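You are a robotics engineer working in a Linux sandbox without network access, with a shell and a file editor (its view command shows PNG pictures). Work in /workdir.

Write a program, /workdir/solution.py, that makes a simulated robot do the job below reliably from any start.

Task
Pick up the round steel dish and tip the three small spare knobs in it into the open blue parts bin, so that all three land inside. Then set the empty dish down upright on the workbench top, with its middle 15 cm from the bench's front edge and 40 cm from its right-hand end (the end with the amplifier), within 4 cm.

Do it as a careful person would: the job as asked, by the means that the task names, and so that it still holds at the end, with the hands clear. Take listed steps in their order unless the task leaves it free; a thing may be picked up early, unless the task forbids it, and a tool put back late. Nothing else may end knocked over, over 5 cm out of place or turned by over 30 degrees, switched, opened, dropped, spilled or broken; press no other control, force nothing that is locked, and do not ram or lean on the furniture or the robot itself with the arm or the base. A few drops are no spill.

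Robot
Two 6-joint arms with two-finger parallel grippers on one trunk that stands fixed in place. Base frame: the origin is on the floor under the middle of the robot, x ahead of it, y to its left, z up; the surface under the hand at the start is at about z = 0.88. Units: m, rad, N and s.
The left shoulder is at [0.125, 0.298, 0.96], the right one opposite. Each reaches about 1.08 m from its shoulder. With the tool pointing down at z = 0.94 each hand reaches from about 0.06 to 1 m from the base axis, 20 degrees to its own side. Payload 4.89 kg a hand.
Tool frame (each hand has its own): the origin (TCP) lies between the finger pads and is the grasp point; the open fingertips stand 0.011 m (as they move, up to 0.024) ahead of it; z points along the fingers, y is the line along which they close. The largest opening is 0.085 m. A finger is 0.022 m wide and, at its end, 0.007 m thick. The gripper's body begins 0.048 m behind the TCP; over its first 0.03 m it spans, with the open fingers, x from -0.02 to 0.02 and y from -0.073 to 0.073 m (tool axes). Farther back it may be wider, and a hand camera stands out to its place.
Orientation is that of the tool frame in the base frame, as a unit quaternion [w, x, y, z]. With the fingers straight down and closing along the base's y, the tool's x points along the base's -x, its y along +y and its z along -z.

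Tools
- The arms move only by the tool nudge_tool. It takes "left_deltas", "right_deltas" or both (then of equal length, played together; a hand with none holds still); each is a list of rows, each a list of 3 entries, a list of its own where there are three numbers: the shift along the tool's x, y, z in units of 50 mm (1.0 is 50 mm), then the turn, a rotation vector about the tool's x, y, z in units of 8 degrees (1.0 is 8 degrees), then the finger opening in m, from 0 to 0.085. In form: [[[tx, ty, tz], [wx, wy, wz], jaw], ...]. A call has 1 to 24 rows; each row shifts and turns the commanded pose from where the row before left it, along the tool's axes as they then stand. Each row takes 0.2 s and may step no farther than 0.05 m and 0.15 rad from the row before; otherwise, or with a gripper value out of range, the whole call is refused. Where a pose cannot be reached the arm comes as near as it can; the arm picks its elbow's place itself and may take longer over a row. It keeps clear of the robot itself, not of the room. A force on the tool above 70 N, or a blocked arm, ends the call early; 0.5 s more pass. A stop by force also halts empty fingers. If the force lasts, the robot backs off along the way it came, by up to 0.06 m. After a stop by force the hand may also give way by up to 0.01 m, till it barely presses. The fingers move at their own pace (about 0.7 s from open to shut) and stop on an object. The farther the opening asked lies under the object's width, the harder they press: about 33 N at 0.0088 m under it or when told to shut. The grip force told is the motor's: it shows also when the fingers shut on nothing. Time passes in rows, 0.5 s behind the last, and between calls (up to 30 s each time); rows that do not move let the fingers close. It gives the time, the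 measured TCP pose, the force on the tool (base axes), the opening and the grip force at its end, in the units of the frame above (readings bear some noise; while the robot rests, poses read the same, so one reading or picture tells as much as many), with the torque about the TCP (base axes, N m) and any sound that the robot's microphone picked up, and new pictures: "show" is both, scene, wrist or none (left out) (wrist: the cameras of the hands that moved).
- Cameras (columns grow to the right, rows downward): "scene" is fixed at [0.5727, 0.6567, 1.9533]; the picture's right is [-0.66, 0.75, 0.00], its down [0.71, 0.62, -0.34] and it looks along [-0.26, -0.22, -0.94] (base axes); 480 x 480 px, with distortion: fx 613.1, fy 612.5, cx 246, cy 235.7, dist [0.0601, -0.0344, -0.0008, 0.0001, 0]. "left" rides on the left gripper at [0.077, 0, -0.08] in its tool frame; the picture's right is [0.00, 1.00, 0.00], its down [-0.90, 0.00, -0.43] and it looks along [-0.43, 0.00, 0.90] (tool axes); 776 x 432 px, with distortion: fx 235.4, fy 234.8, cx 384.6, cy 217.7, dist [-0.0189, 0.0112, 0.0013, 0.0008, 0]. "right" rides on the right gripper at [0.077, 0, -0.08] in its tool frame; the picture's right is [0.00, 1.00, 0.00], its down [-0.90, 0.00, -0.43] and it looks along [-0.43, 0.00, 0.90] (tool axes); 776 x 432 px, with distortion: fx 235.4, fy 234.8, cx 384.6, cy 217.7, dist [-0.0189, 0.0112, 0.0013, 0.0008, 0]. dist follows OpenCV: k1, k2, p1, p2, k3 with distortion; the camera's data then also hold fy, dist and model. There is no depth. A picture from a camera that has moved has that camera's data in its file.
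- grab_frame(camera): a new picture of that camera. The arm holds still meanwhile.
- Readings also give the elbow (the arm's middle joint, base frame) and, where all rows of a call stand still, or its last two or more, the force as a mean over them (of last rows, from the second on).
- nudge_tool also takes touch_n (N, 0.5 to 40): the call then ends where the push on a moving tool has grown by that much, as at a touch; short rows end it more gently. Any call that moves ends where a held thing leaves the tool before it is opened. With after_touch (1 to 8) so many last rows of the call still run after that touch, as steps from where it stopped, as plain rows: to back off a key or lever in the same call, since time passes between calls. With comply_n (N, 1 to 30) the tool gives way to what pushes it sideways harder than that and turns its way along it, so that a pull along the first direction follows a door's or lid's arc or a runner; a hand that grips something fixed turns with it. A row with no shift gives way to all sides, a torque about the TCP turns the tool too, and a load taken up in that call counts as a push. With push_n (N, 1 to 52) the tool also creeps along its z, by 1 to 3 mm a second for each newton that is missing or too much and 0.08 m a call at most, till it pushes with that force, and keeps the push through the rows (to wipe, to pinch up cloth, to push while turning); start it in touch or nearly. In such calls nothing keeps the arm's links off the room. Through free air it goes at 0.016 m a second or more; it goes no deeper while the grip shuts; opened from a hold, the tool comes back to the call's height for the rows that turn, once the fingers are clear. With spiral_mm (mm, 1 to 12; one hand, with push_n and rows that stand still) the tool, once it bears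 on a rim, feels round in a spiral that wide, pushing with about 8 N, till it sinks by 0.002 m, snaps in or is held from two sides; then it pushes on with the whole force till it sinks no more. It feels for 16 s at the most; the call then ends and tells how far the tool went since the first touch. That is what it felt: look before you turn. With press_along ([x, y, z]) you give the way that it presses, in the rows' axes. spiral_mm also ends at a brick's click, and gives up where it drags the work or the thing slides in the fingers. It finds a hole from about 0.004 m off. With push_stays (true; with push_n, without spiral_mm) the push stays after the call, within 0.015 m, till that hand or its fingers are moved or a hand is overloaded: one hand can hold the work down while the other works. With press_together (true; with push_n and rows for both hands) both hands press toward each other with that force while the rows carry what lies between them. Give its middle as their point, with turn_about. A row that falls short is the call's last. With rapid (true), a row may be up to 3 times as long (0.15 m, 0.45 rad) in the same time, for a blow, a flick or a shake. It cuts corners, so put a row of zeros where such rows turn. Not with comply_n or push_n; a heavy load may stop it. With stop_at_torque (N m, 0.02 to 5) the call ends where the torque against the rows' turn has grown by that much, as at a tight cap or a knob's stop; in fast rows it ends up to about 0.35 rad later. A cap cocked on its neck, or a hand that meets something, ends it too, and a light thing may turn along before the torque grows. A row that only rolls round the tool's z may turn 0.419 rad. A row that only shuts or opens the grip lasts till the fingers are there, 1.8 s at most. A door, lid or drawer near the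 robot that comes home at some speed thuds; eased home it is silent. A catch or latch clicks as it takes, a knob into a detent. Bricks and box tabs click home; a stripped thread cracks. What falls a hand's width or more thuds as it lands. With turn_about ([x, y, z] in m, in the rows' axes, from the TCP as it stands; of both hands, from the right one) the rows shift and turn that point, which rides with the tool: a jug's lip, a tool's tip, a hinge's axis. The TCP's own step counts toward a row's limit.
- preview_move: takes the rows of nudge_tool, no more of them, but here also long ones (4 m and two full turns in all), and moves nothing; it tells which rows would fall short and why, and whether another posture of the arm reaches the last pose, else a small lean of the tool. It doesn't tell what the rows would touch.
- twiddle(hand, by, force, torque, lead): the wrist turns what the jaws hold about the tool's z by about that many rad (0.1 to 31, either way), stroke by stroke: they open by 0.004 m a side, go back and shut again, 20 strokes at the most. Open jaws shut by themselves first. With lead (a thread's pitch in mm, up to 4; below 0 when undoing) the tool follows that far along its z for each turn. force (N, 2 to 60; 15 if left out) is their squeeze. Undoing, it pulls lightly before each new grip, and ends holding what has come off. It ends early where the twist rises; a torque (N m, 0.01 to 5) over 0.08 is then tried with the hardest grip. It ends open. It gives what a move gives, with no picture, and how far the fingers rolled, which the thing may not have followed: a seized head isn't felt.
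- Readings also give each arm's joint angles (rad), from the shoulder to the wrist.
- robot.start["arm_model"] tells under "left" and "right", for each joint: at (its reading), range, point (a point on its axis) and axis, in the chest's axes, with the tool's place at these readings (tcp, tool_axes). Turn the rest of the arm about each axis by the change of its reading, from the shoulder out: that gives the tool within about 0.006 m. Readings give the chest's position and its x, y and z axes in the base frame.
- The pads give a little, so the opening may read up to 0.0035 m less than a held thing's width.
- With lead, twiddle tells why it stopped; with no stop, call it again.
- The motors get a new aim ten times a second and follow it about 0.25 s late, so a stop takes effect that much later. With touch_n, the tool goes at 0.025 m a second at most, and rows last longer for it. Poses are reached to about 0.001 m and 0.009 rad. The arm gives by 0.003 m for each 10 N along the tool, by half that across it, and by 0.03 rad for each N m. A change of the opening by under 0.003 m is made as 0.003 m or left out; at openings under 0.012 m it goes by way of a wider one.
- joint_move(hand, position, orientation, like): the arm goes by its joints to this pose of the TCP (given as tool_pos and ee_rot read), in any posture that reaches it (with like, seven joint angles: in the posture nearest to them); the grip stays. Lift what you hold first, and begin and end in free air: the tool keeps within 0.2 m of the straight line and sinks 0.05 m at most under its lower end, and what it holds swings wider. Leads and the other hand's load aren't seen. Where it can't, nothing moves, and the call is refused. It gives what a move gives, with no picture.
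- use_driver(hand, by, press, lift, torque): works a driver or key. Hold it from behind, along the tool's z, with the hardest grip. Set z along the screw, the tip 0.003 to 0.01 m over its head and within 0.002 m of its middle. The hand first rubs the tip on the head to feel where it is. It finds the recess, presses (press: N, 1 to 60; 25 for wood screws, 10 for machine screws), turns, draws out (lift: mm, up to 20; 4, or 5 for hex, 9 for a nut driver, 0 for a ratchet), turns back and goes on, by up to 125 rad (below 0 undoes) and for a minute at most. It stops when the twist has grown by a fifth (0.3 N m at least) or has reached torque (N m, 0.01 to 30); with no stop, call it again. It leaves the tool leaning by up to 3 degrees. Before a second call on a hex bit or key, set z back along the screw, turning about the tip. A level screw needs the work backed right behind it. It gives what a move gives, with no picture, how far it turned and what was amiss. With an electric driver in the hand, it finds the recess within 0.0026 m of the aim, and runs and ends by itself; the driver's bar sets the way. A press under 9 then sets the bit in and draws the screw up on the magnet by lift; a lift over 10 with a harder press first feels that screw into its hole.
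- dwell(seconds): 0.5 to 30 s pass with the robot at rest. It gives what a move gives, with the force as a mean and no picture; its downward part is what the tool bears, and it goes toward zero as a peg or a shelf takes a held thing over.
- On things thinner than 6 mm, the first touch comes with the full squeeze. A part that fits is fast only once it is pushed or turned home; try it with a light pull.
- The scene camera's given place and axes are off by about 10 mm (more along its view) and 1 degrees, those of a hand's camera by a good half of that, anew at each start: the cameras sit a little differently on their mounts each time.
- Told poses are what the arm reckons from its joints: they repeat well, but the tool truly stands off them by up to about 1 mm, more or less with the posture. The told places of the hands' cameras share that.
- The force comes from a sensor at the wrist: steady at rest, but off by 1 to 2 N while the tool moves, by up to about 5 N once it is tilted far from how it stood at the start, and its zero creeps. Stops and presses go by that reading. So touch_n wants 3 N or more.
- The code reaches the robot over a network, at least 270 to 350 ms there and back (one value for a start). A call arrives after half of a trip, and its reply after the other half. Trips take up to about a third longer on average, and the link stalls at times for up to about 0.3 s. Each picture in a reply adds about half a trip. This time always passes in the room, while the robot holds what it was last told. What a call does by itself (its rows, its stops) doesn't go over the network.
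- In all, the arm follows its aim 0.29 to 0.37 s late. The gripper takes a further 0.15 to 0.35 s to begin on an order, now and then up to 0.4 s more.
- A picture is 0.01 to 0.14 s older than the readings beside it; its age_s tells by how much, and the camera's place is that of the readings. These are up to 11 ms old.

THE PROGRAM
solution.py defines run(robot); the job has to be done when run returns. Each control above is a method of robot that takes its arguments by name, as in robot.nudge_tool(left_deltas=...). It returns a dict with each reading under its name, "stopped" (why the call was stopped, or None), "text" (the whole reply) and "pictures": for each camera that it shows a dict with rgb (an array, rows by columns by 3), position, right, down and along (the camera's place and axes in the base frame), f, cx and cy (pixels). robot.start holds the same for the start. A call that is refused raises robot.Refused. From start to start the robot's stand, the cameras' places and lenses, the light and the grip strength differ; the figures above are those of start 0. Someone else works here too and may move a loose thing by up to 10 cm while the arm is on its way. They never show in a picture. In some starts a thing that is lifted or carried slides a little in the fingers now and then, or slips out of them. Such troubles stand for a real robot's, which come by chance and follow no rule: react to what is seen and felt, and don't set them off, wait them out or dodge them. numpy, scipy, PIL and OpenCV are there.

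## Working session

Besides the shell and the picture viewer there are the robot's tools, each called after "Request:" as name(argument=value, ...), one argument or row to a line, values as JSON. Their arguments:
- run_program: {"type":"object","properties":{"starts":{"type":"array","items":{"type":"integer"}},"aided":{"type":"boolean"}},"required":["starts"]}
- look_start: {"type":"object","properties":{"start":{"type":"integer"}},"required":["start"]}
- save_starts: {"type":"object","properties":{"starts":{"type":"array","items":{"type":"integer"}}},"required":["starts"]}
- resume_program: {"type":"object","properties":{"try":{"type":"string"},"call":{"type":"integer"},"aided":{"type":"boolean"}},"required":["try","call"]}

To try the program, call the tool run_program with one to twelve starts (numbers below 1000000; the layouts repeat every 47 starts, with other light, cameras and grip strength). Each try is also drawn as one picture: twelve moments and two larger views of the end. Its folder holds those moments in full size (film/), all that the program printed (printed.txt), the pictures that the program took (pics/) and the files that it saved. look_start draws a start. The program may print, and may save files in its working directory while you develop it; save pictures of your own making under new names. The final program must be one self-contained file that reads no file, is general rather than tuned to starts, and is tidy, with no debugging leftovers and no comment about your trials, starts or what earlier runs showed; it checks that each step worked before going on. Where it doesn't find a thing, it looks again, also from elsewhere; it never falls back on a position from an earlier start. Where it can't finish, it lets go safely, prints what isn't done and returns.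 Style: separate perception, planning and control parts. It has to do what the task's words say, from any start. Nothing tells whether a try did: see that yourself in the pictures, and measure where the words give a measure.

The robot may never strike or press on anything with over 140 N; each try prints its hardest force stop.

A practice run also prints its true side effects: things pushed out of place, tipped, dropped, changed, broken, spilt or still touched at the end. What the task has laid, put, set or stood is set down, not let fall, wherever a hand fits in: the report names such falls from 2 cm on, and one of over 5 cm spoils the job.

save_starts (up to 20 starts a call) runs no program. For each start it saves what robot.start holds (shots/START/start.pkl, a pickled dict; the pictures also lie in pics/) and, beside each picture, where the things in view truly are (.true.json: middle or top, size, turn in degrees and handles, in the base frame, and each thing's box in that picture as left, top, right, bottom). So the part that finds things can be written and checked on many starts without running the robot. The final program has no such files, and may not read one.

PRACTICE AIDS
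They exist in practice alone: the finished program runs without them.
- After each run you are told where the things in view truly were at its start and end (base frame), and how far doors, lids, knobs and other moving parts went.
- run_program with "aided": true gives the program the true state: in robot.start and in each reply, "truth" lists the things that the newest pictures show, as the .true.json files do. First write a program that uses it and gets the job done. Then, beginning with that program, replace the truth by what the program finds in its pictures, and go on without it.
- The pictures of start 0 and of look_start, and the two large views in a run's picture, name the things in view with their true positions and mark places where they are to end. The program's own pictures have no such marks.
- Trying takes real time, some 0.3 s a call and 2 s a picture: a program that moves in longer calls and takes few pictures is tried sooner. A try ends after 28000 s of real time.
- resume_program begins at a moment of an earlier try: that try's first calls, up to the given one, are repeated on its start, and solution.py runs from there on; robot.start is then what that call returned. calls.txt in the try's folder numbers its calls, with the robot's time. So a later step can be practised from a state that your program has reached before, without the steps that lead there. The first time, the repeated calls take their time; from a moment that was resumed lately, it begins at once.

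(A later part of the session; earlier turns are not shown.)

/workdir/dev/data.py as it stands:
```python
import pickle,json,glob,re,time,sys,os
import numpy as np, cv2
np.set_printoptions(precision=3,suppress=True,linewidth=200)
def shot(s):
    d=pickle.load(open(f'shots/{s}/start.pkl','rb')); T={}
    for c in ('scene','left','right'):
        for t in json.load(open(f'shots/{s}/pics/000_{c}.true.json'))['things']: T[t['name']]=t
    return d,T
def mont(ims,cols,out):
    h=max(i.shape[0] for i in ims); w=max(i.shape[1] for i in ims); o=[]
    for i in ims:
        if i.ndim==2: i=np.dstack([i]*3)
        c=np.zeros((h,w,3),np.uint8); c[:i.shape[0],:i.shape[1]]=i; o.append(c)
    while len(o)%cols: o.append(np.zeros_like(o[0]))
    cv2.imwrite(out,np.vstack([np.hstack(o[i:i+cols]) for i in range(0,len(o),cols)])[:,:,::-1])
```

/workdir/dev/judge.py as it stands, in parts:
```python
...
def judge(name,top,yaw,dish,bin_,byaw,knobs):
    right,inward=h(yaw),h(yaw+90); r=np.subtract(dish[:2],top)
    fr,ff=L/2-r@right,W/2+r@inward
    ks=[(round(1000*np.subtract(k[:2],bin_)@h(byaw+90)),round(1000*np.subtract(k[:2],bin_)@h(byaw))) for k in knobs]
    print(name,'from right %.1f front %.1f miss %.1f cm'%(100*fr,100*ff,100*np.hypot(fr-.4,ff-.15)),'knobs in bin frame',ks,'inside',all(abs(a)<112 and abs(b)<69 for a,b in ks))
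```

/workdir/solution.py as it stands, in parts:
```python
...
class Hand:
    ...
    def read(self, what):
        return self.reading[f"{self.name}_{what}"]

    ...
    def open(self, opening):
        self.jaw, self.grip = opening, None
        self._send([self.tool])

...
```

Request:
run_program(
  starts=[6007,6113,6229,6342,6458,6561,6677,6783,6899,7014,7126,7238],
)

```text
start 6007: the program ran to its end; ended at 73 s after 33 calls; force stops 0; side effects: none; picture: runs/024_start6007/film.png
truly, at the start (base frame, m): steel parts dish middle [0.7, 0.007, 0.901], turned -135.0 degrees; knob bin middle [0.884, 0.177, 0.942], turned -45.0 degrees; white spare knob middle [0.718, 0.025, 0.901], turned -135.0 degrees; black spare knob middle [0.7, -0.021, 0.901], turned -135.0 degrees; cream spare knob middle [0.672, 0.007, 0.901], turned -135.0 degrees; workbench top top [0.986, -0.124, 0.88], turned -135.0 degrees
truly, at the end (base frame, m): steel parts dish middle [0.534, -0.149, 0.901], turned -141.0 degrees; knob bin middle [0.884, 0.177, 0.942], turned -45.0 degrees; white spare knob middle [0.879, 0.206, 0.895], turned 122.0 degrees; black spare knob middle [0.848, 0.178, 0.891], turned 145.0 degrees; cream spare knob middle [0.793, 0.161, 0.891], turned 132.0 degrees; workbench top top [0.986, -0.124, 0.88], turned -135.0 degrees; gold spare knob middle [0.919, 0.212, 0.891], turned -135.0 degrees; brown spare knob middle [0.868, 0.148, 0.891], turned -140.0 degrees; blue plectrum middle [1.074, 0.141, 0.881], turned -35.0 degrees; red plectrum middle [1.103, 0.163, 0.881], turned -105.0 degrees; wire offcut middle [1.112, 0.077, 0.882], turned -95.0 degrees; desoldering wick middle [1.171, 0.193, 0.884], turned -65.0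 degrees; green nine-volt battery middle [0.968, -0.079, 0.888], turned -120.0 degrees; battery test key middle [1.08, -0.083, 0.909], slid to -0.0 (shut 0.0, open 0.002); guitar lead plug middle [1.217, 0.135, 0.887], turned -44.0 degrees; red hookup wire middle [1.246, 0.292, 0.908], turned -135.0 degrees
truly, parts that move: battery test key slides from 0 (shut) to 2 (open) mm: -0 at the start, -0 to -0 on the way, -0 at the end; second bench drawer slides from 0 (shut) to 360 (open) mm: 0 at the start, 0 to 0 on the way, 0 at the end
Done: the three knobs are in the bin and the empty dish stands at its place.

start 6113: the program ran to its end; ended at 65 s after 32 calls; force stops 0; side effects: none; picture: runs/024_start6113/film.png
truly, at the start (base frame, m): steel parts dish middle [0.44, 0.5, 0.901], turned -90.0 degrees; knob bin middle [0.45, 0.75, 0.942], turned 0.0 degrees; white spare knob middle [0.44, 0.525, 0.901], turned -90.0 degrees; black spare knob middle [0.46, 0.48, 0.901], turned -90.0 degrees; cream spare knob middle [0.42, 0.48, 0.901], turned -90.0 degrees; workbench top top [0.735, 0.61, 0.88], turned -90.0 degrees
truly, at the end (base frame, m): steel parts dish middle [0.443, 0.271, 0.901], turned -82.0 degrees; knob bin middle [0.45, 0.75, 0.942], turned 0.0 degrees; white spare knob middle [0.466, 0.734, 0.895], turned -25.0 degrees; black spare knob middle [0.464, 0.762, 0.895], turned -33.0 degrees; cream spare knob middle [0.398, 0.731, 0.891], turned -90.0 degrees; workbench top top [0.735, 0.61, 0.88], turned -90.0 degrees; brown spare knob middle [0.45, 0.72, 0.891], turned -90.0 degrees; gold spare knob middle [0.457, 0.806, 0.891], turned -86.0 degrees; blue plectrum middle [0.61, 0.859, 0.881], turned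 10.0 degrees; red plectrum middle [0.614, 0.895, 0.881], turned -60.0 degrees; wire offcut middle [0.682, 0.84, 0.882], turned -50.0 degrees; green nine-volt battery middle [0.691, 0.628, 0.888], turned -75.0 degrees; desoldering wick middle [0.642, 0.964, 0.884], turned -20.0 degrees
truly, parts that move: battery test key slides from 0 (shut) to 2 (open) mm: -0 at the start, -0 to -0 on the way, -0 at the end
Done: the three knobs are in the bin and the empty dish stands at its place.

start 6229: the program ran to its end; ended at 73 s after 34 calls; force stops 0; side effects: none; picture: runs/024_start6229/film.png
truly, at the start (base frame, m): steel parts dish middle [0.735, 0.042, 0.901], turned -135.0 degrees; knob bin middle [0.919, 0.212, 0.942], turned -45.0 degrees; white spare knob middle [0.753, 0.06, 0.901], turned -135.0 degrees; black spare knob middle [0.735, 0.014, 0.901], turned -135.0 degrees; cream spare knob middle [0.707, 0.042, 0.901], turned -135.0 degrees; workbench top top [1.022, -0.088, 0.88], turned -135.0 degrees
truly, at the end (base frame, m): steel parts dish middle [0.573, -0.123, 0.901], turned -134.0 degrees; knob bin middle [0.919, 0.212, 0.942], turned -45.0 degrees; white spare knob middle [0.883, 0.191, 0.895], turned -55.0 degrees; black spare knob middle [0.91, 0.207, 0.891], turned 169.0 degrees; cream spare knob middle [0.97, 0.303, 0.895], turned 157.0 degrees; workbench top top [1.022, -0.088, 0.88], turned -135.0 degrees; gold spare knob middle [0.955, 0.248, 0.891], turned -135.0 degrees; brown spare knob middle [0.903, 0.182, 0.891], turned -136.0 degrees; blue plectrum middle [1.109, 0.176, 0.881], turned -35.0 degrees; red plectrum middle [1.138, 0.199, 0.881], turned -105.0 degrees; wire offcut middle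 [1.147, 0.112, 0.882], turned -95.0 degrees; desoldering wick middle [1.206, 0.228, 0.884], turned -65.0 degrees; green nine-volt battery middle [1.003, -0.044, 0.888], turned -120.0 degrees; guitar lead plug middle [1.252, 0.17, 0.887], turned -44.0 degrees; red hookup wire middle [1.282, 0.327, 0.908], turned -135.0 degrees
truly, parts that move: second bench drawer slides from 0 (shut) to 360 (open) mm: 0 at the start, 0 to 0 on the way, 0 at the end; battery test key slides from 0 (shut) to 2 (open) mm: -0 at the start, -0 to -0 on the way, -0 at the end
Done: the three knobs are in the bin and the empty dish stands at its place.

start 6342: the program ran to its end; ended at 135 s after 79 calls; force stops 0; side effects: none; picture: runs/024_start6342/film.png
truly, at the start (base frame, m): steel parts dish middle [0.7, 0.007, 0.901], turned -135.0 degrees; knob bin middle [0.884, 0.177, 0.942], turned -45.0 degrees; white spare knob middle [0.718, 0.025, 0.901], turned -135.0 degrees; black spare knob middle [0.7, -0.021, 0.901], turned -135.0 degrees; cream spare knob middle [0.672, 0.007, 0.901], turned -135.0 degrees; workbench top top [0.986, -0.124, 0.88], turned -135.0 degrees
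truly, at the end (base frame, m): steel parts dish middle [0.546, -0.155, 0.901], turned -133.0 degrees; knob bin middle [0.884, 0.177, 0.942], turned -45.0 degrees; white spare knob middle [0.872, 0.245, 0.895], turned -70.0 degrees; black spare knob middle [0.842, 0.126, 0.891], turned -43.0 degrees; cream spare knob middle [0.839, 0.149, 0.895], turned 114.0 degrees; workbench top top [0.986, -0.124, 0.88], turned -135.0 degrees; brown spare knob middle [0.867, 0.152, 0.891], turned -134.0 degrees; gold spare knob middle [0.919, 0.212, 0.891], turned -135.0 degrees; blue plectrum middle [1.074, 0.141, 0.881], turned -35.0 degrees; red plectrum middle [1.102, 0.164, 0.881], turned -105.0 degrees; wire offcut middle [1.112, 0.077, 0.882], turned -95.0 degrees; green nine-volt battery middle [0.968, -0.079, 0.888], turned -120.0 degrees; desoldering wick middle [1.171, 0.193, 0.884], turned -65.0 degrees
truly, parts that move: battery test key slides from 0 (shut) to 2 (open) mm: -0 at the start, -0 to -0 on the way, -0 at the end; second bench drawer slides from 0 (shut) to 360 (open) mm: 0 at the start, 0 to 0 on the way, 0 at the end
Trouble: the dish slipped out of the fingers.
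Trouble: the dish slipped out of the fingers.
Done: the three knobs are in the bin and the empty dish stands at its place.

start 6458: the program ran to its end; ended at 72 s after 34 calls; force stops 0; side effects: none; picture: runs/024_start6458/film.png
truly, at the start (base frame, m): steel parts dish middle [0.7, 0.007, 0.901], turned -135.0 degrees; knob bin middle [0.884, 0.177, 0.942], turned -45.0 degrees; white spare knob middle [0.718, 0.025, 0.901], turned -135.0 degrees; black spare knob middle [0.7, -0.021, 0.901], turned -135.0 degrees; cream spare knob middle [0.672, 0.007, 0.901], turned -135.0 degrees; workbench top top [0.986, -0.124, 0.88], turned -135.0 degrees
truly, at the end (base frame, m): steel parts dish middle [0.539, -0.147, 0.901], turned -132.0 degrees; knob bin middle [0.884, 0.177, 0.942], turned -45.0 degrees; white spare knob middle [0.855, 0.225, 0.891], turned 115.0 degrees; black spare knob middle [0.87, 0.173, 0.897], turned -20.0 degrees; cream spare knob middle [0.794, 0.126, 0.895], turned -34.0 degrees; gold spare knob middle [0.919, 0.212, 0.891], turned -135.0 degrees; brown spare knob middle [0.865, 0.152, 0.891], turned -133.0 degrees; blue plectrum middle [1.074, 0.141, 0.881], turned -35.0 degrees; red plectrum middle [1.102, 0.164, 0.881], turned -105.0 degrees; wire offcut middle [1.112, 0.077, 0.882], turned -95.0 degrees; desoldering wick middle [1.171, 0.193, 0.884], turned -65.0 degrees; green nine-volt battery middle [0.968, -0.079, 0.888], turned -120.0 degrees; guitar lead plug middle [1.217, 0.135, 0.887], turned -44.0 degrees; red hookup wire middle [1.246, 0.292, 0.908], turned -135.0 degrees
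truly, parts that move: second bench drawer slides from 0 (shut) to 360 (open) mm: 0 at the start, 0 to 0 on the way, 0 at the end; battery test key slides from 0 (shut) to 2 (open) mm: -0 at the start, -0 to -0 on the way, -0 at the end
Done: the three knobs are in the bin and the empty dish stands at its place.

start 6561: the program ran to its end; ended at 100 s after 52 calls; force stops 0; side effects: none; picture: runs/024_start6561/film.png
truly, at the start (base frame, m): steel parts dish middle [0.735, 0.043, 0.901], turned -135.0 degrees; knob bin middle [0.919, 0.212, 0.942], turned -45.0 degrees; white spare knob middle [0.753, 0.06, 0.901], turned -135.0 degrees; black spare knob middle [0.735, 0.014, 0.901], turned -135.0 degrees; cream spare knob middle [0.707, 0.043, 0.901], turned -135.0 degrees; workbench top top [1.022, -0.088, 0.88], turned -135.0 degrees
truly, at the end (base frame, m): steel parts dish middle [0.583, -0.111, 0.901], turned -132.0 degrees; knob bin middle [0.919, 0.212, 0.942], turned -45.0 degrees; white spare knob middle [0.922, 0.215, 0.891], turned -123.0 degrees; black spare knob middle [0.91, 0.284, 0.895], turned 132.0 degrees; cream spare knob middle [0.897, 0.248, 0.891], turned 122.0 degrees; workbench top top [1.022, -0.088, 0.88], turned -135.0 degrees; gold spare knob middle [0.955, 0.248, 0.891], turned -135.0 degrees; brown spare knob middle [0.907, 0.164, 0.891], turned -158.0 degrees; blue plectrum middle [1.109, 0.177, 0.881], turned -35.0 degrees; red plectrum middle [1.138, 0.199, 0.881], turned -105.0 degrees; wire offcut middle [1.147, 0.112, 0.882], turned -95.0 degrees; green nine-volt battery middle [1.003, -0.044, 0.888], turned -120.0 degrees; desoldering wick middle [1.206, 0.228, 0.884], turned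 -65.0 degrees
truly, parts that move: second bench drawer slides from 0 (shut) to 360 (open) mm: 0 at the start, 0 to 0 on the way, 0 at the end; battery test key slides from 0 (shut) to 2 (open) mm: -0 at the start, -0 to -0 on the way, -0 at the end
Trouble: the dish slipped out of the fingers.
Done: the three knobs are in the bin and the empty dish stands at its place.

start 6677: the program ran to its end; ended at 68 s after 33 calls; force stops 0; side effects: none; picture: runs/024_start6677/film.png
truly, at the start (base frame, m): steel parts dish middle [0.44, 0.5, 0.901], turned -90.0 degrees; knob bin middle [0.45, 0.75, 0.942], turned 0.0 degrees; white spare knob middle [0.44, 0.525, 0.901], turned -90.0 degrees; black spare knob middle [0.46, 0.48, 0.901], turned -90.0 degrees; cream spare knob middle [0.42, 0.48, 0.901], turned -90.0 degrees; workbench top top [0.735, 0.61, 0.88], turned -90.0 degrees
truly, at the end (base frame, m): steel parts dish middle [0.436, 0.279, 0.901], turned -89.0 degrees; knob bin middle [0.45, 0.75, 0.942], turned 0.0 degrees; white spare knob middle [0.398, 0.8, 0.891], turned 166.0 degrees; black spare knob middle [0.491, 0.716, 0.891], turned -44.0 degrees; cream spare knob middle [0.397, 0.681, 0.891], turned -165.0 degrees; workbench top top [0.735, 0.61, 0.88], turned -90.0 degrees; brown spare knob middle [0.45, 0.72, 0.891], turned -90.0 degrees; gold spare knob middle [0.45, 0.8, 0.891], turned -90.0 degrees; blue plectrum middle [0.61, 0.859, 0.881], turned 10.0 degrees; red plectrum middle [0.614, 0.895, 0.881], turned -60.0 degrees; wire offcut middle [0.682, 0.84, 0.882], turned -50.0 degrees; green nine-volt battery middle [0.69, 0.629, 0.888], turned -75.0 degrees; desoldering wick middle [0.641, 0.964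, 0.884], turned -20.0 degrees
truly, parts that move: battery test key slides from 0 (shut) to 2 (open) mm: -0 at the start, -0 to -0 on the way, -0 at the end
Done: the three knobs are in the bin and the empty dish stands at its place.

start 6783: the program ran to its end; ended at 70 s after 33 calls; force stops 0; side effects: none; picture: runs/024_start6783/film.png
truly, at the start (base frame, m): steel parts dish middle [0.44, 0.45, 0.901], turned -90.0 degrees; knob bin middle [0.45, 0.7, 0.942], turned 0.0 degrees; white spare knob middle [0.44, 0.475, 0.901], turned -90.0 degrees; black spare knob middle [0.46, 0.43, 0.901], turned -90.0 degrees; cream spare knob middle [0.42, 0.43, 0.901], turned -90.0 degrees; workbench top top [0.735, 0.56, 0.88], turned -90.0 degrees
truly, at the end (base frame, m): steel parts dish middle [0.437, 0.231, 0.901], turned -85.0 degrees; knob bin middle [0.45, 0.7, 0.942], turned 0.0 degrees; white spare knob middle [0.43, 0.655, 0.895], turned -149.0 degrees; black spare knob middle [0.508, 0.67, 0.895], turned 166.0 degrees; cream spare knob middle [0.411, 0.622, 0.891], turned 78.0 degrees; workbench top top [0.735, 0.56, 0.88], turned -90.0 degrees; brown spare knob middle [0.45, 0.67, 0.891], turned -90.0 degrees; gold spare knob middle [0.45, 0.75, 0.891], turned -90.0 degrees; blue plectrum middle [0.61, 0.809, 0.881], turned 10.0 degrees; red plectrum middle [0.614, 0.845, 0.881], turned -60.0 degrees; wire offcut middle [0.682, 0.79, 0.882], turned -50.0 degrees; green nine-volt battery middle [0.69, 0.579, 0.888], turned -75.0 degrees; desoldering wick middle [0.641, 0.914, 0.884], turned -20.0 degrees
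truly, parts that move: battery test key slides from 0 (shut) to 2 (open) mm: -0 at the start, -0 to -0 on the way, -0 at the end
Done: the three knobs are in the bin and the empty dish stands at its place.

start 6899: the program ran to its end; ended at 69 s after 33 calls; force stops 0; side effects: none; picture: runs/024_start6899/film.png
truly, at the start (base frame, m): steel parts dish middle [0.44, 0.5, 0.901], turned -90.0 degrees; knob bin middle [0.45, 0.75, 0.942], turned 0.0 degrees; white spare knob middle [0.44, 0.525, 0.901], turned -90.0 degrees; black spare knob middle [0.46, 0.48, 0.901], turned -90.0 degrees; cream spare knob middle [0.42, 0.48, 0.901], turned -90.0 degrees; workbench top top [0.735, 0.61, 0.88], turned -90.0 degrees
truly, at the end (base frame, m): steel parts dish middle [0.443, 0.279, 0.901], turned -89.0 degrees; knob bin middle [0.45, 0.75, 0.942], turned 0.0 degrees; white spare knob middle [0.413, 0.78, 0.895], turned 102.0 degrees; black spare knob middle [0.429, 0.843, 0.895], turned -89.0 degrees; cream spare knob middle [0.425, 0.669, 0.891], turned -24.0 degrees; workbench top top [0.735, 0.61, 0.88], turned -90.0 degrees; gold spare knob middle [0.451, 0.8, 0.891], turned -90.0 degrees; brown spare knob middle [0.461, 0.706, 0.891], turned -112.0 degrees; blue plectrum middle [0.61, 0.859, 0.881], turned 10.0 degrees; red plectrum middle [0.614, 0.895, 0.881], turned -60.0 degrees; wire offcut middle [0.682, 0.84, 0.882], turned -50.0 degrees; green nine-volt battery middle [0.691, 0.628, 0.888], turned -75.0 degrees; desoldering wick middle [0.642, 0.964, 0.884], turned -20.0 degrees
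truly, parts that move: battery test key slides from 0 (shut) to 2 (open) mm: -0 at the start, -0 to -0 on the way, -0 at the end
Done: the three knobs are in the bin and the empty dish stands at its place.

start 7014: the program ran to its end; ended at 79 s after 34 calls; force stops 0; side effects: none; picture: runs/024_start7014/film.png
truly, at the start (base frame, m): steel parts dish middle [0.771, 0.007, 0.901], turned -135.0 degrees; knob bin middle [0.955, 0.177, 0.942], turned -45.0 degrees; white spare knob middle [0.788, 0.025, 0.901], turned -135.0 degrees; black spare knob middle [0.771, -0.021, 0.901], turned -135.0 degrees; cream spare knob middle [0.742, 0.007, 0.901], turned -135.0 degrees; workbench top top [1.057, -0.124, 0.88], turned -135.0 degrees
truly, at the end (base frame, m): steel parts dish middle [0.613, -0.148, 0.901], turned -135.0 degrees; knob bin middle [0.955, 0.177, 0.942], turned -45.0 degrees; white spare knob middle [0.969, 0.195, 0.895], turned 145.0 degrees; black spare knob middle [1.023, 0.196, 0.895], turned -78.0 degrees; cream spare knob middle [0.859, 0.155, 0.891], turned -105.0 degrees; workbench top top [1.057, -0.124, 0.88], turned -135.0 degrees; gold spare knob middle [0.99, 0.212, 0.891], turned -135.0 degrees; brown spare knob middle [0.933, 0.156, 0.891], turned -135.0 degrees; blue plectrum middle [1.145, 0.141, 0.881], turned -35.0 degrees; red plectrum middle [1.173, 0.164, 0.881], turned -105.0 degrees; wire offcut middle [1.182, 0.077, 0.882], turned -95.0 degrees; desoldering wick middle [1.241, 0.193, 0.884], turned -65.0 degrees; green nine-volt battery middle [1.039, -0.079, 0.888], turned -120.0 degrees; red hookup wire middle [1.317, 0.292, 0.908], turned -135.0 degrees; battery tester middle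 [1.188, -0.07, 0.893], turned -135.0 degrees
truly, parts that move: second bench drawer slides from 0 (shut) to 360 (open) mm: 0 at the start, 0 to 0 on the way, 0 at the end; battery test key slides from 0 (shut) to 2 (open) mm: -0 at the start, -0 to -0 on the way, -0 at the end
Done: the three knobs are in the bin and the empty dish stands at its place.

start 7126: the program ran to its end; ended at 102 s after 53 calls; force stops 0; side effects: none; picture: runs/024_start7126/film.png
truly, at the start (base frame, m): steel parts dish middle [0.44, 0.5, 0.901], turned -90.0 degrees; knob bin middle [0.45, 0.75, 0.942], turned 0.0 degrees; white spare knob middle [0.44, 0.525, 0.901], turned -90.0 degrees; black spare knob middle [0.46, 0.48, 0.901], turned -90.0 degrees; cream spare knob middle [0.42, 0.48, 0.901], turned -90.0 degrees; workbench top top [0.735, 0.61, 0.88], turned -90.0 degrees
truly, at the end (base frame, m): steel parts dish middle [0.442, 0.28, 0.901], turned -77.0 degrees; knob bin middle [0.45, 0.75, 0.942], turned 0.0 degrees; white spare knob middle [0.392, 0.796, 0.895], turned -14.0 degrees; black spare knob middle [0.421, 0.725, 0.891], turned -136.0 degrees; cream spare knob middle [0.427, 0.767, 0.891], turned 76.0 degrees; workbench top top [0.735, 0.61, 0.88], turned -90.0 degrees; brown spare knob middle [0.457, 0.719, 0.891], turned -89.0 degrees; gold spare knob middle [0.45, 0.8, 0.891], turned -90.0 degrees; blue plectrum middle [0.61, 0.859, 0.881], turned 10.0 degrees; red plectrum middle [0.614, 0.895, 0.881], turned -60.0 degrees; wire offcut middle [0.682, 0.84, 0.882], turned -50.0 degrees; green nine-volt battery middle [0.69, 0.629, 0.888], turned -75.0 degrees; desoldering wick middle [0.641, 0.964, 0.884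], turned -20.0 degrees
truly, parts that move: battery test key slides from 0 (shut) to 2 (open) mm: -0 at the start, -0 to -0 on the way, -0 at the end
Trouble: the dish slipped out of the fingers.
Done: the three knobs are in the bin and the empty dish stands at its place.

start 7238: the program ran to its end; ended at 75 s after 35 calls; force stops 0; side effects: none; picture: runs/024_start7238/film.png
truly, at the start (base frame, m): steel parts dish middle [0.44, 0.45, 0.901], turned -90.0 degrees; knob bin middle [0.45, 0.7, 0.942], turned 0.0 degrees; white spare knob middle [0.44, 0.475, 0.901], turned -90.0 degrees; black spare knob middle [0.46, 0.43, 0.901], turned -90.0 degrees; cream spare knob middle [0.42, 0.43, 0.901], turned -90.0 degrees; workbench top top [0.735, 0.56, 0.88], turned -90.0 degrees
truly, at the end (base frame, m): steel parts dish middle [0.442, 0.223, 0.901], turned -148.0 degrees; knob bin middle [0.45, 0.7, 0.942], turned 0.0 degrees; white spare knob middle [0.481, 0.639, 0.891], turned 169.0 degrees; black spare knob middle [0.502, 0.684, 0.891], turned 44.0 degrees; cream spare knob middle [0.483, 0.672, 0.895], turned -143.0 degrees; workbench top top [0.735, 0.56, 0.88], turned -90.0 degrees; gold spare knob middle [0.45, 0.75, 0.891], turned -90.0 degrees; brown spare knob middle [0.45, 0.67, 0.891], turned -90.0 degrees; blue plectrum middle [0.61, 0.809, 0.881], turned 10.0 degrees; red plectrum middle [0.614, 0.845, 0.881], turned -60.0 degrees; wire offcut middle [0.682, 0.79, 0.882], turned -50.0 degrees; desoldering wick middle [0.641, 0.914, 0.884], turned -20.0 degrees; green nine-volt battery middle [0.69, 0.579, 0.888], turned -75.0 degrees
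truly, parts that move: battery test key slides from 0 (shut) to 2 (open) mm: -0 at the start, -0 to -0 on the way, -0 at the end
Done: the three knobs are in the bin and the empty dish stands at its place.
```

```bash
cd /workdir && cat dev/judge.py && cat > dev/j24.py <<'EOF'
exec(open('dev/judge.py').read())
A=((1.057,-.124),-135);B=((.986,-.124),-135);C=((1.022,-.088),-135);D=((.735,.56),-90);F=((.735,.61),-90)
a=((.955,.177),-45);b=((.884,.177),-45);c=((.919,.212),-45);dd=((.45,.7),0);f=((.45,.75),0)
for n,be,di,bi,k in [
(6007,B,(.534,-.149),b,[(.879,.206),(.848,.178),(.793,.161)]),
(6113,F,(.443,.271),f,[(.466,.734),(.464,.762),(.398,.731)]),
(6229,C,(.573,-.123),c,[(.883,.191),(.91,.207),(.97,.303)]),
(6342,B,(.546,-.155),b,[(.872,.245),(.842,.126),(.839,.149)]),
(6458,B,(.539,-.147),b,[(.855,.225),(.87,.173),(.794,.126)]),
(6561,C,(.583,-.111),c,[(.922,.215),(.91,.284),(.897,.248)]),
(6677,F,(.436,.279),f,[(.398,.8),(.491,.716),(.397,.681)]),
(6783,D,(.437,.231),dd,[(.43,.655),(.508,.67),(.411,.622)]),
(6899,F,(.443,.279),f,[(.413,.78),(.429,.843),(.425,.669)]),
(7014,A,(.613,-.148),a,[(.969,.195),(1.023,.196),(.859,.155)]),
(7126,F,(.442,.28),f,[(.392,.796),(.421,.725),(.427,.767)]),
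(7238,D,(.442,.223),dd,[(.481,.639),(.502,.684),(.483,.672)])]: judge(n,*be,di,*bi,k)
EOF
python dev/j24.py; md5sum solution.py; grep -nE "open\(|DEBUG|imwrite|pickle|truth|\.save|np\.load" solution.py
```

```text
exec(open('dev/data.py').read())
d,T=shot(0); w=T['workbench top']; L,W=w['size'][:2]; print('bench size',w['size'],'bin',T['knob bin']['size'])
def h(a): return np.array([np.cos(np.radians(a)),np.sin(np.radians(a))])
def judge(name,top,yaw,dish,bin_,byaw,knobs):
    right,inward=h(yaw),h(yaw+90); r=np.subtract(dish[:2],top)
    fr,ff=L/2-r@right,W/2+r@inward
    ks=[(round(1000*np.subtract(k[:2],bin_)@h(byaw+90)),round(1000*np.subtract(k[:2],bin_)@h(byaw))) for k in knobs]
    print(name,'from right %.1f front %.1f miss %.1f cm'%(100*fr,100*ff,100*np.hypot(fr-.4,ff-.15)),'knobs in bin frame',ks,'inside',all(abs(a)<112 and abs(b)<69 for a,b in ks))
bench size [1.44, 0.87] bin [0.15, 0.235, 0.125]
6007 from right 38.3 front 13.3 miss 2.4 cm knobs in bin frame [(17, -24), (-25, -26), (-76, -53)] inside True
6113 from right 38.1 front 14.3 miss 2.0 cm knobs in bin frame [(-16, 16), (12, 14), (-19, -52)] inside True
6229 from right 37.8 front 14.2 miss 2.4 cm knobs in bin frame [(-40, -11), (-10, -3), (100, -28)] inside True
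6342 from right 38.7 front 14.6 miss 1.4 cm knobs in bin frame [(40, -57), (-66, 6), (-52, -12)] inside True
6458 from right 38.8 front 13.5 miss 1.9 cm knobs in bin frame [(13, -54), (-13, -7), (-100, -28)] inside True
6561 from right 39.3 front 14.1 miss 1.1 cm knobs in bin frame [(4, 0), (45, -57), (10, -41)] inside True
6677 from right 38.9 front 13.6 miss 1.8 cm knobs in bin frame [(50, -52), (-34, 41), (-69, -53)] inside True
6783 from right 39.1 front 13.7 miss 1.6 cm knobs in bin frame [(-45, -20), (-30, 58), (-78, -39)] inside True
6899 from right 38.9 front 14.3 miss 1.3 cm knobs in bin frame [(30, -37), (93, -21), (-81, -25)] inside True
7014 from right 38.9 front 13.8 miss 1.6 cm knobs in bin frame [(23, -3), (62, 35), (-83, -52)] inside True
7126 from right 39.0 front 14.2 miss 1.3 cm knobs in bin frame [(46, -58), (-25, -29), (17, -23)] inside True
7238 from right 38.3 front 14.2 miss 1.9 cm knobs in bin frame [(-61, 31), (-16, 52), (-28, 33)] inside True
c801782f3c8ee601ebf1f6fc7b64290a  solution.py
1006:    def open(self, opening):
1246:        self.hand.open(opening)
1327:                self.hand.open(KNOB_JAW)
1369:            self.hand.open(OPEN_JAW)
```

View /workdir/runs/024_start6342/film.png

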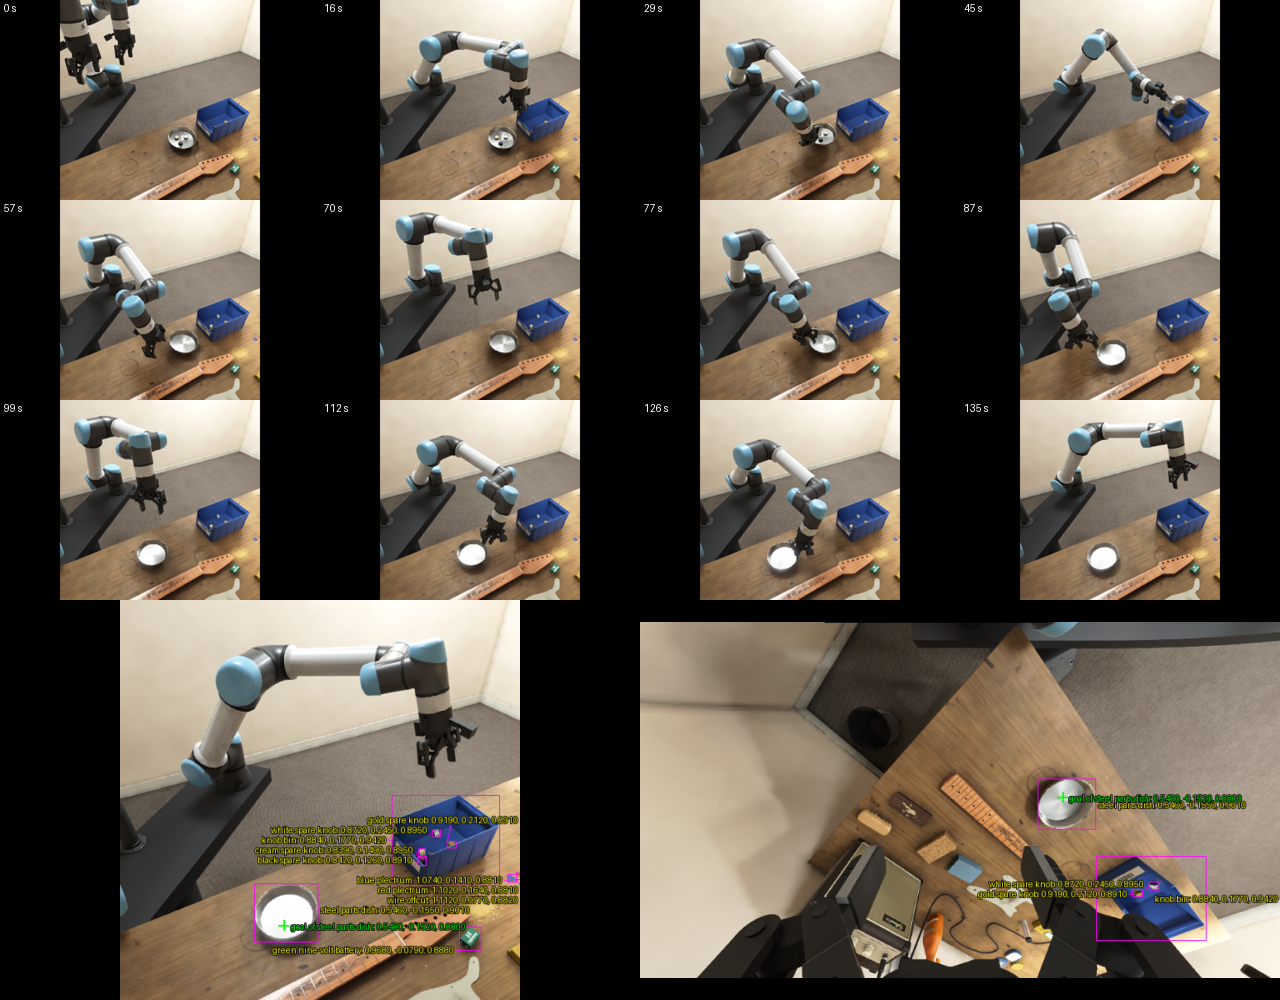

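View /workdir/runs/024_start7126/film.png

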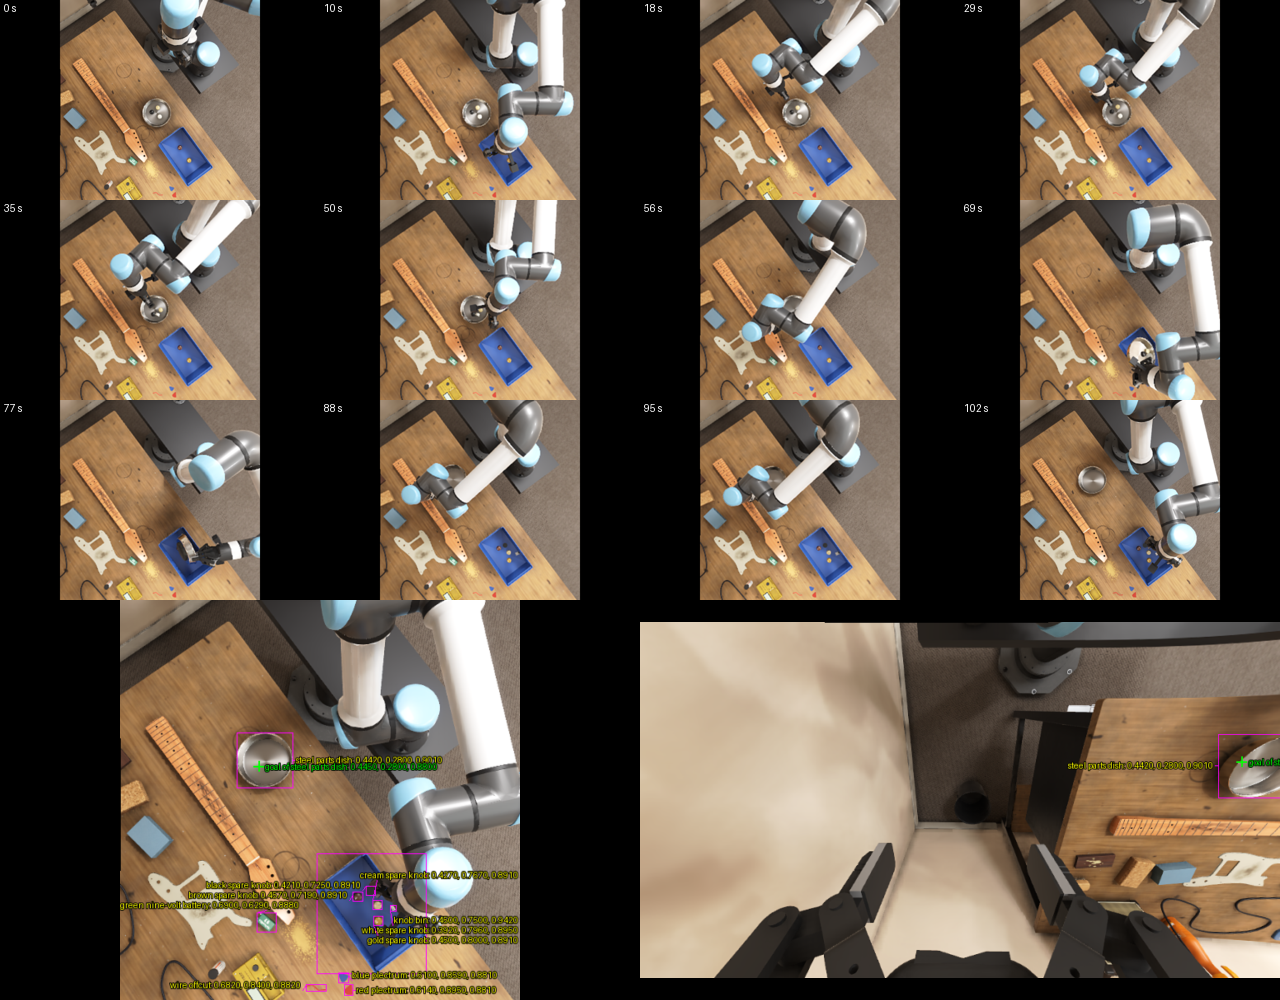

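View /workdir/runs/024_start6561/film.png

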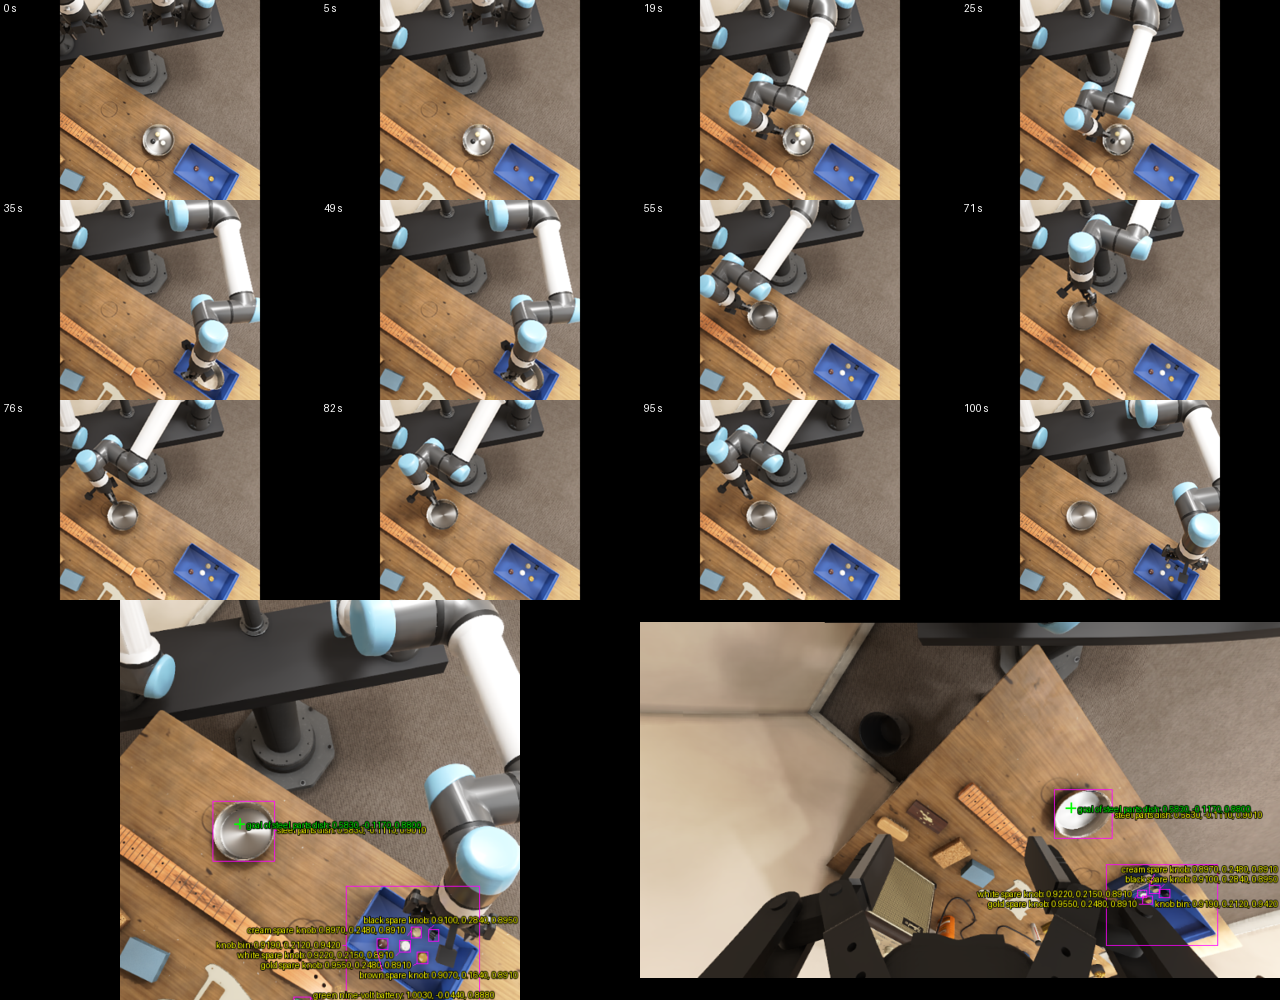

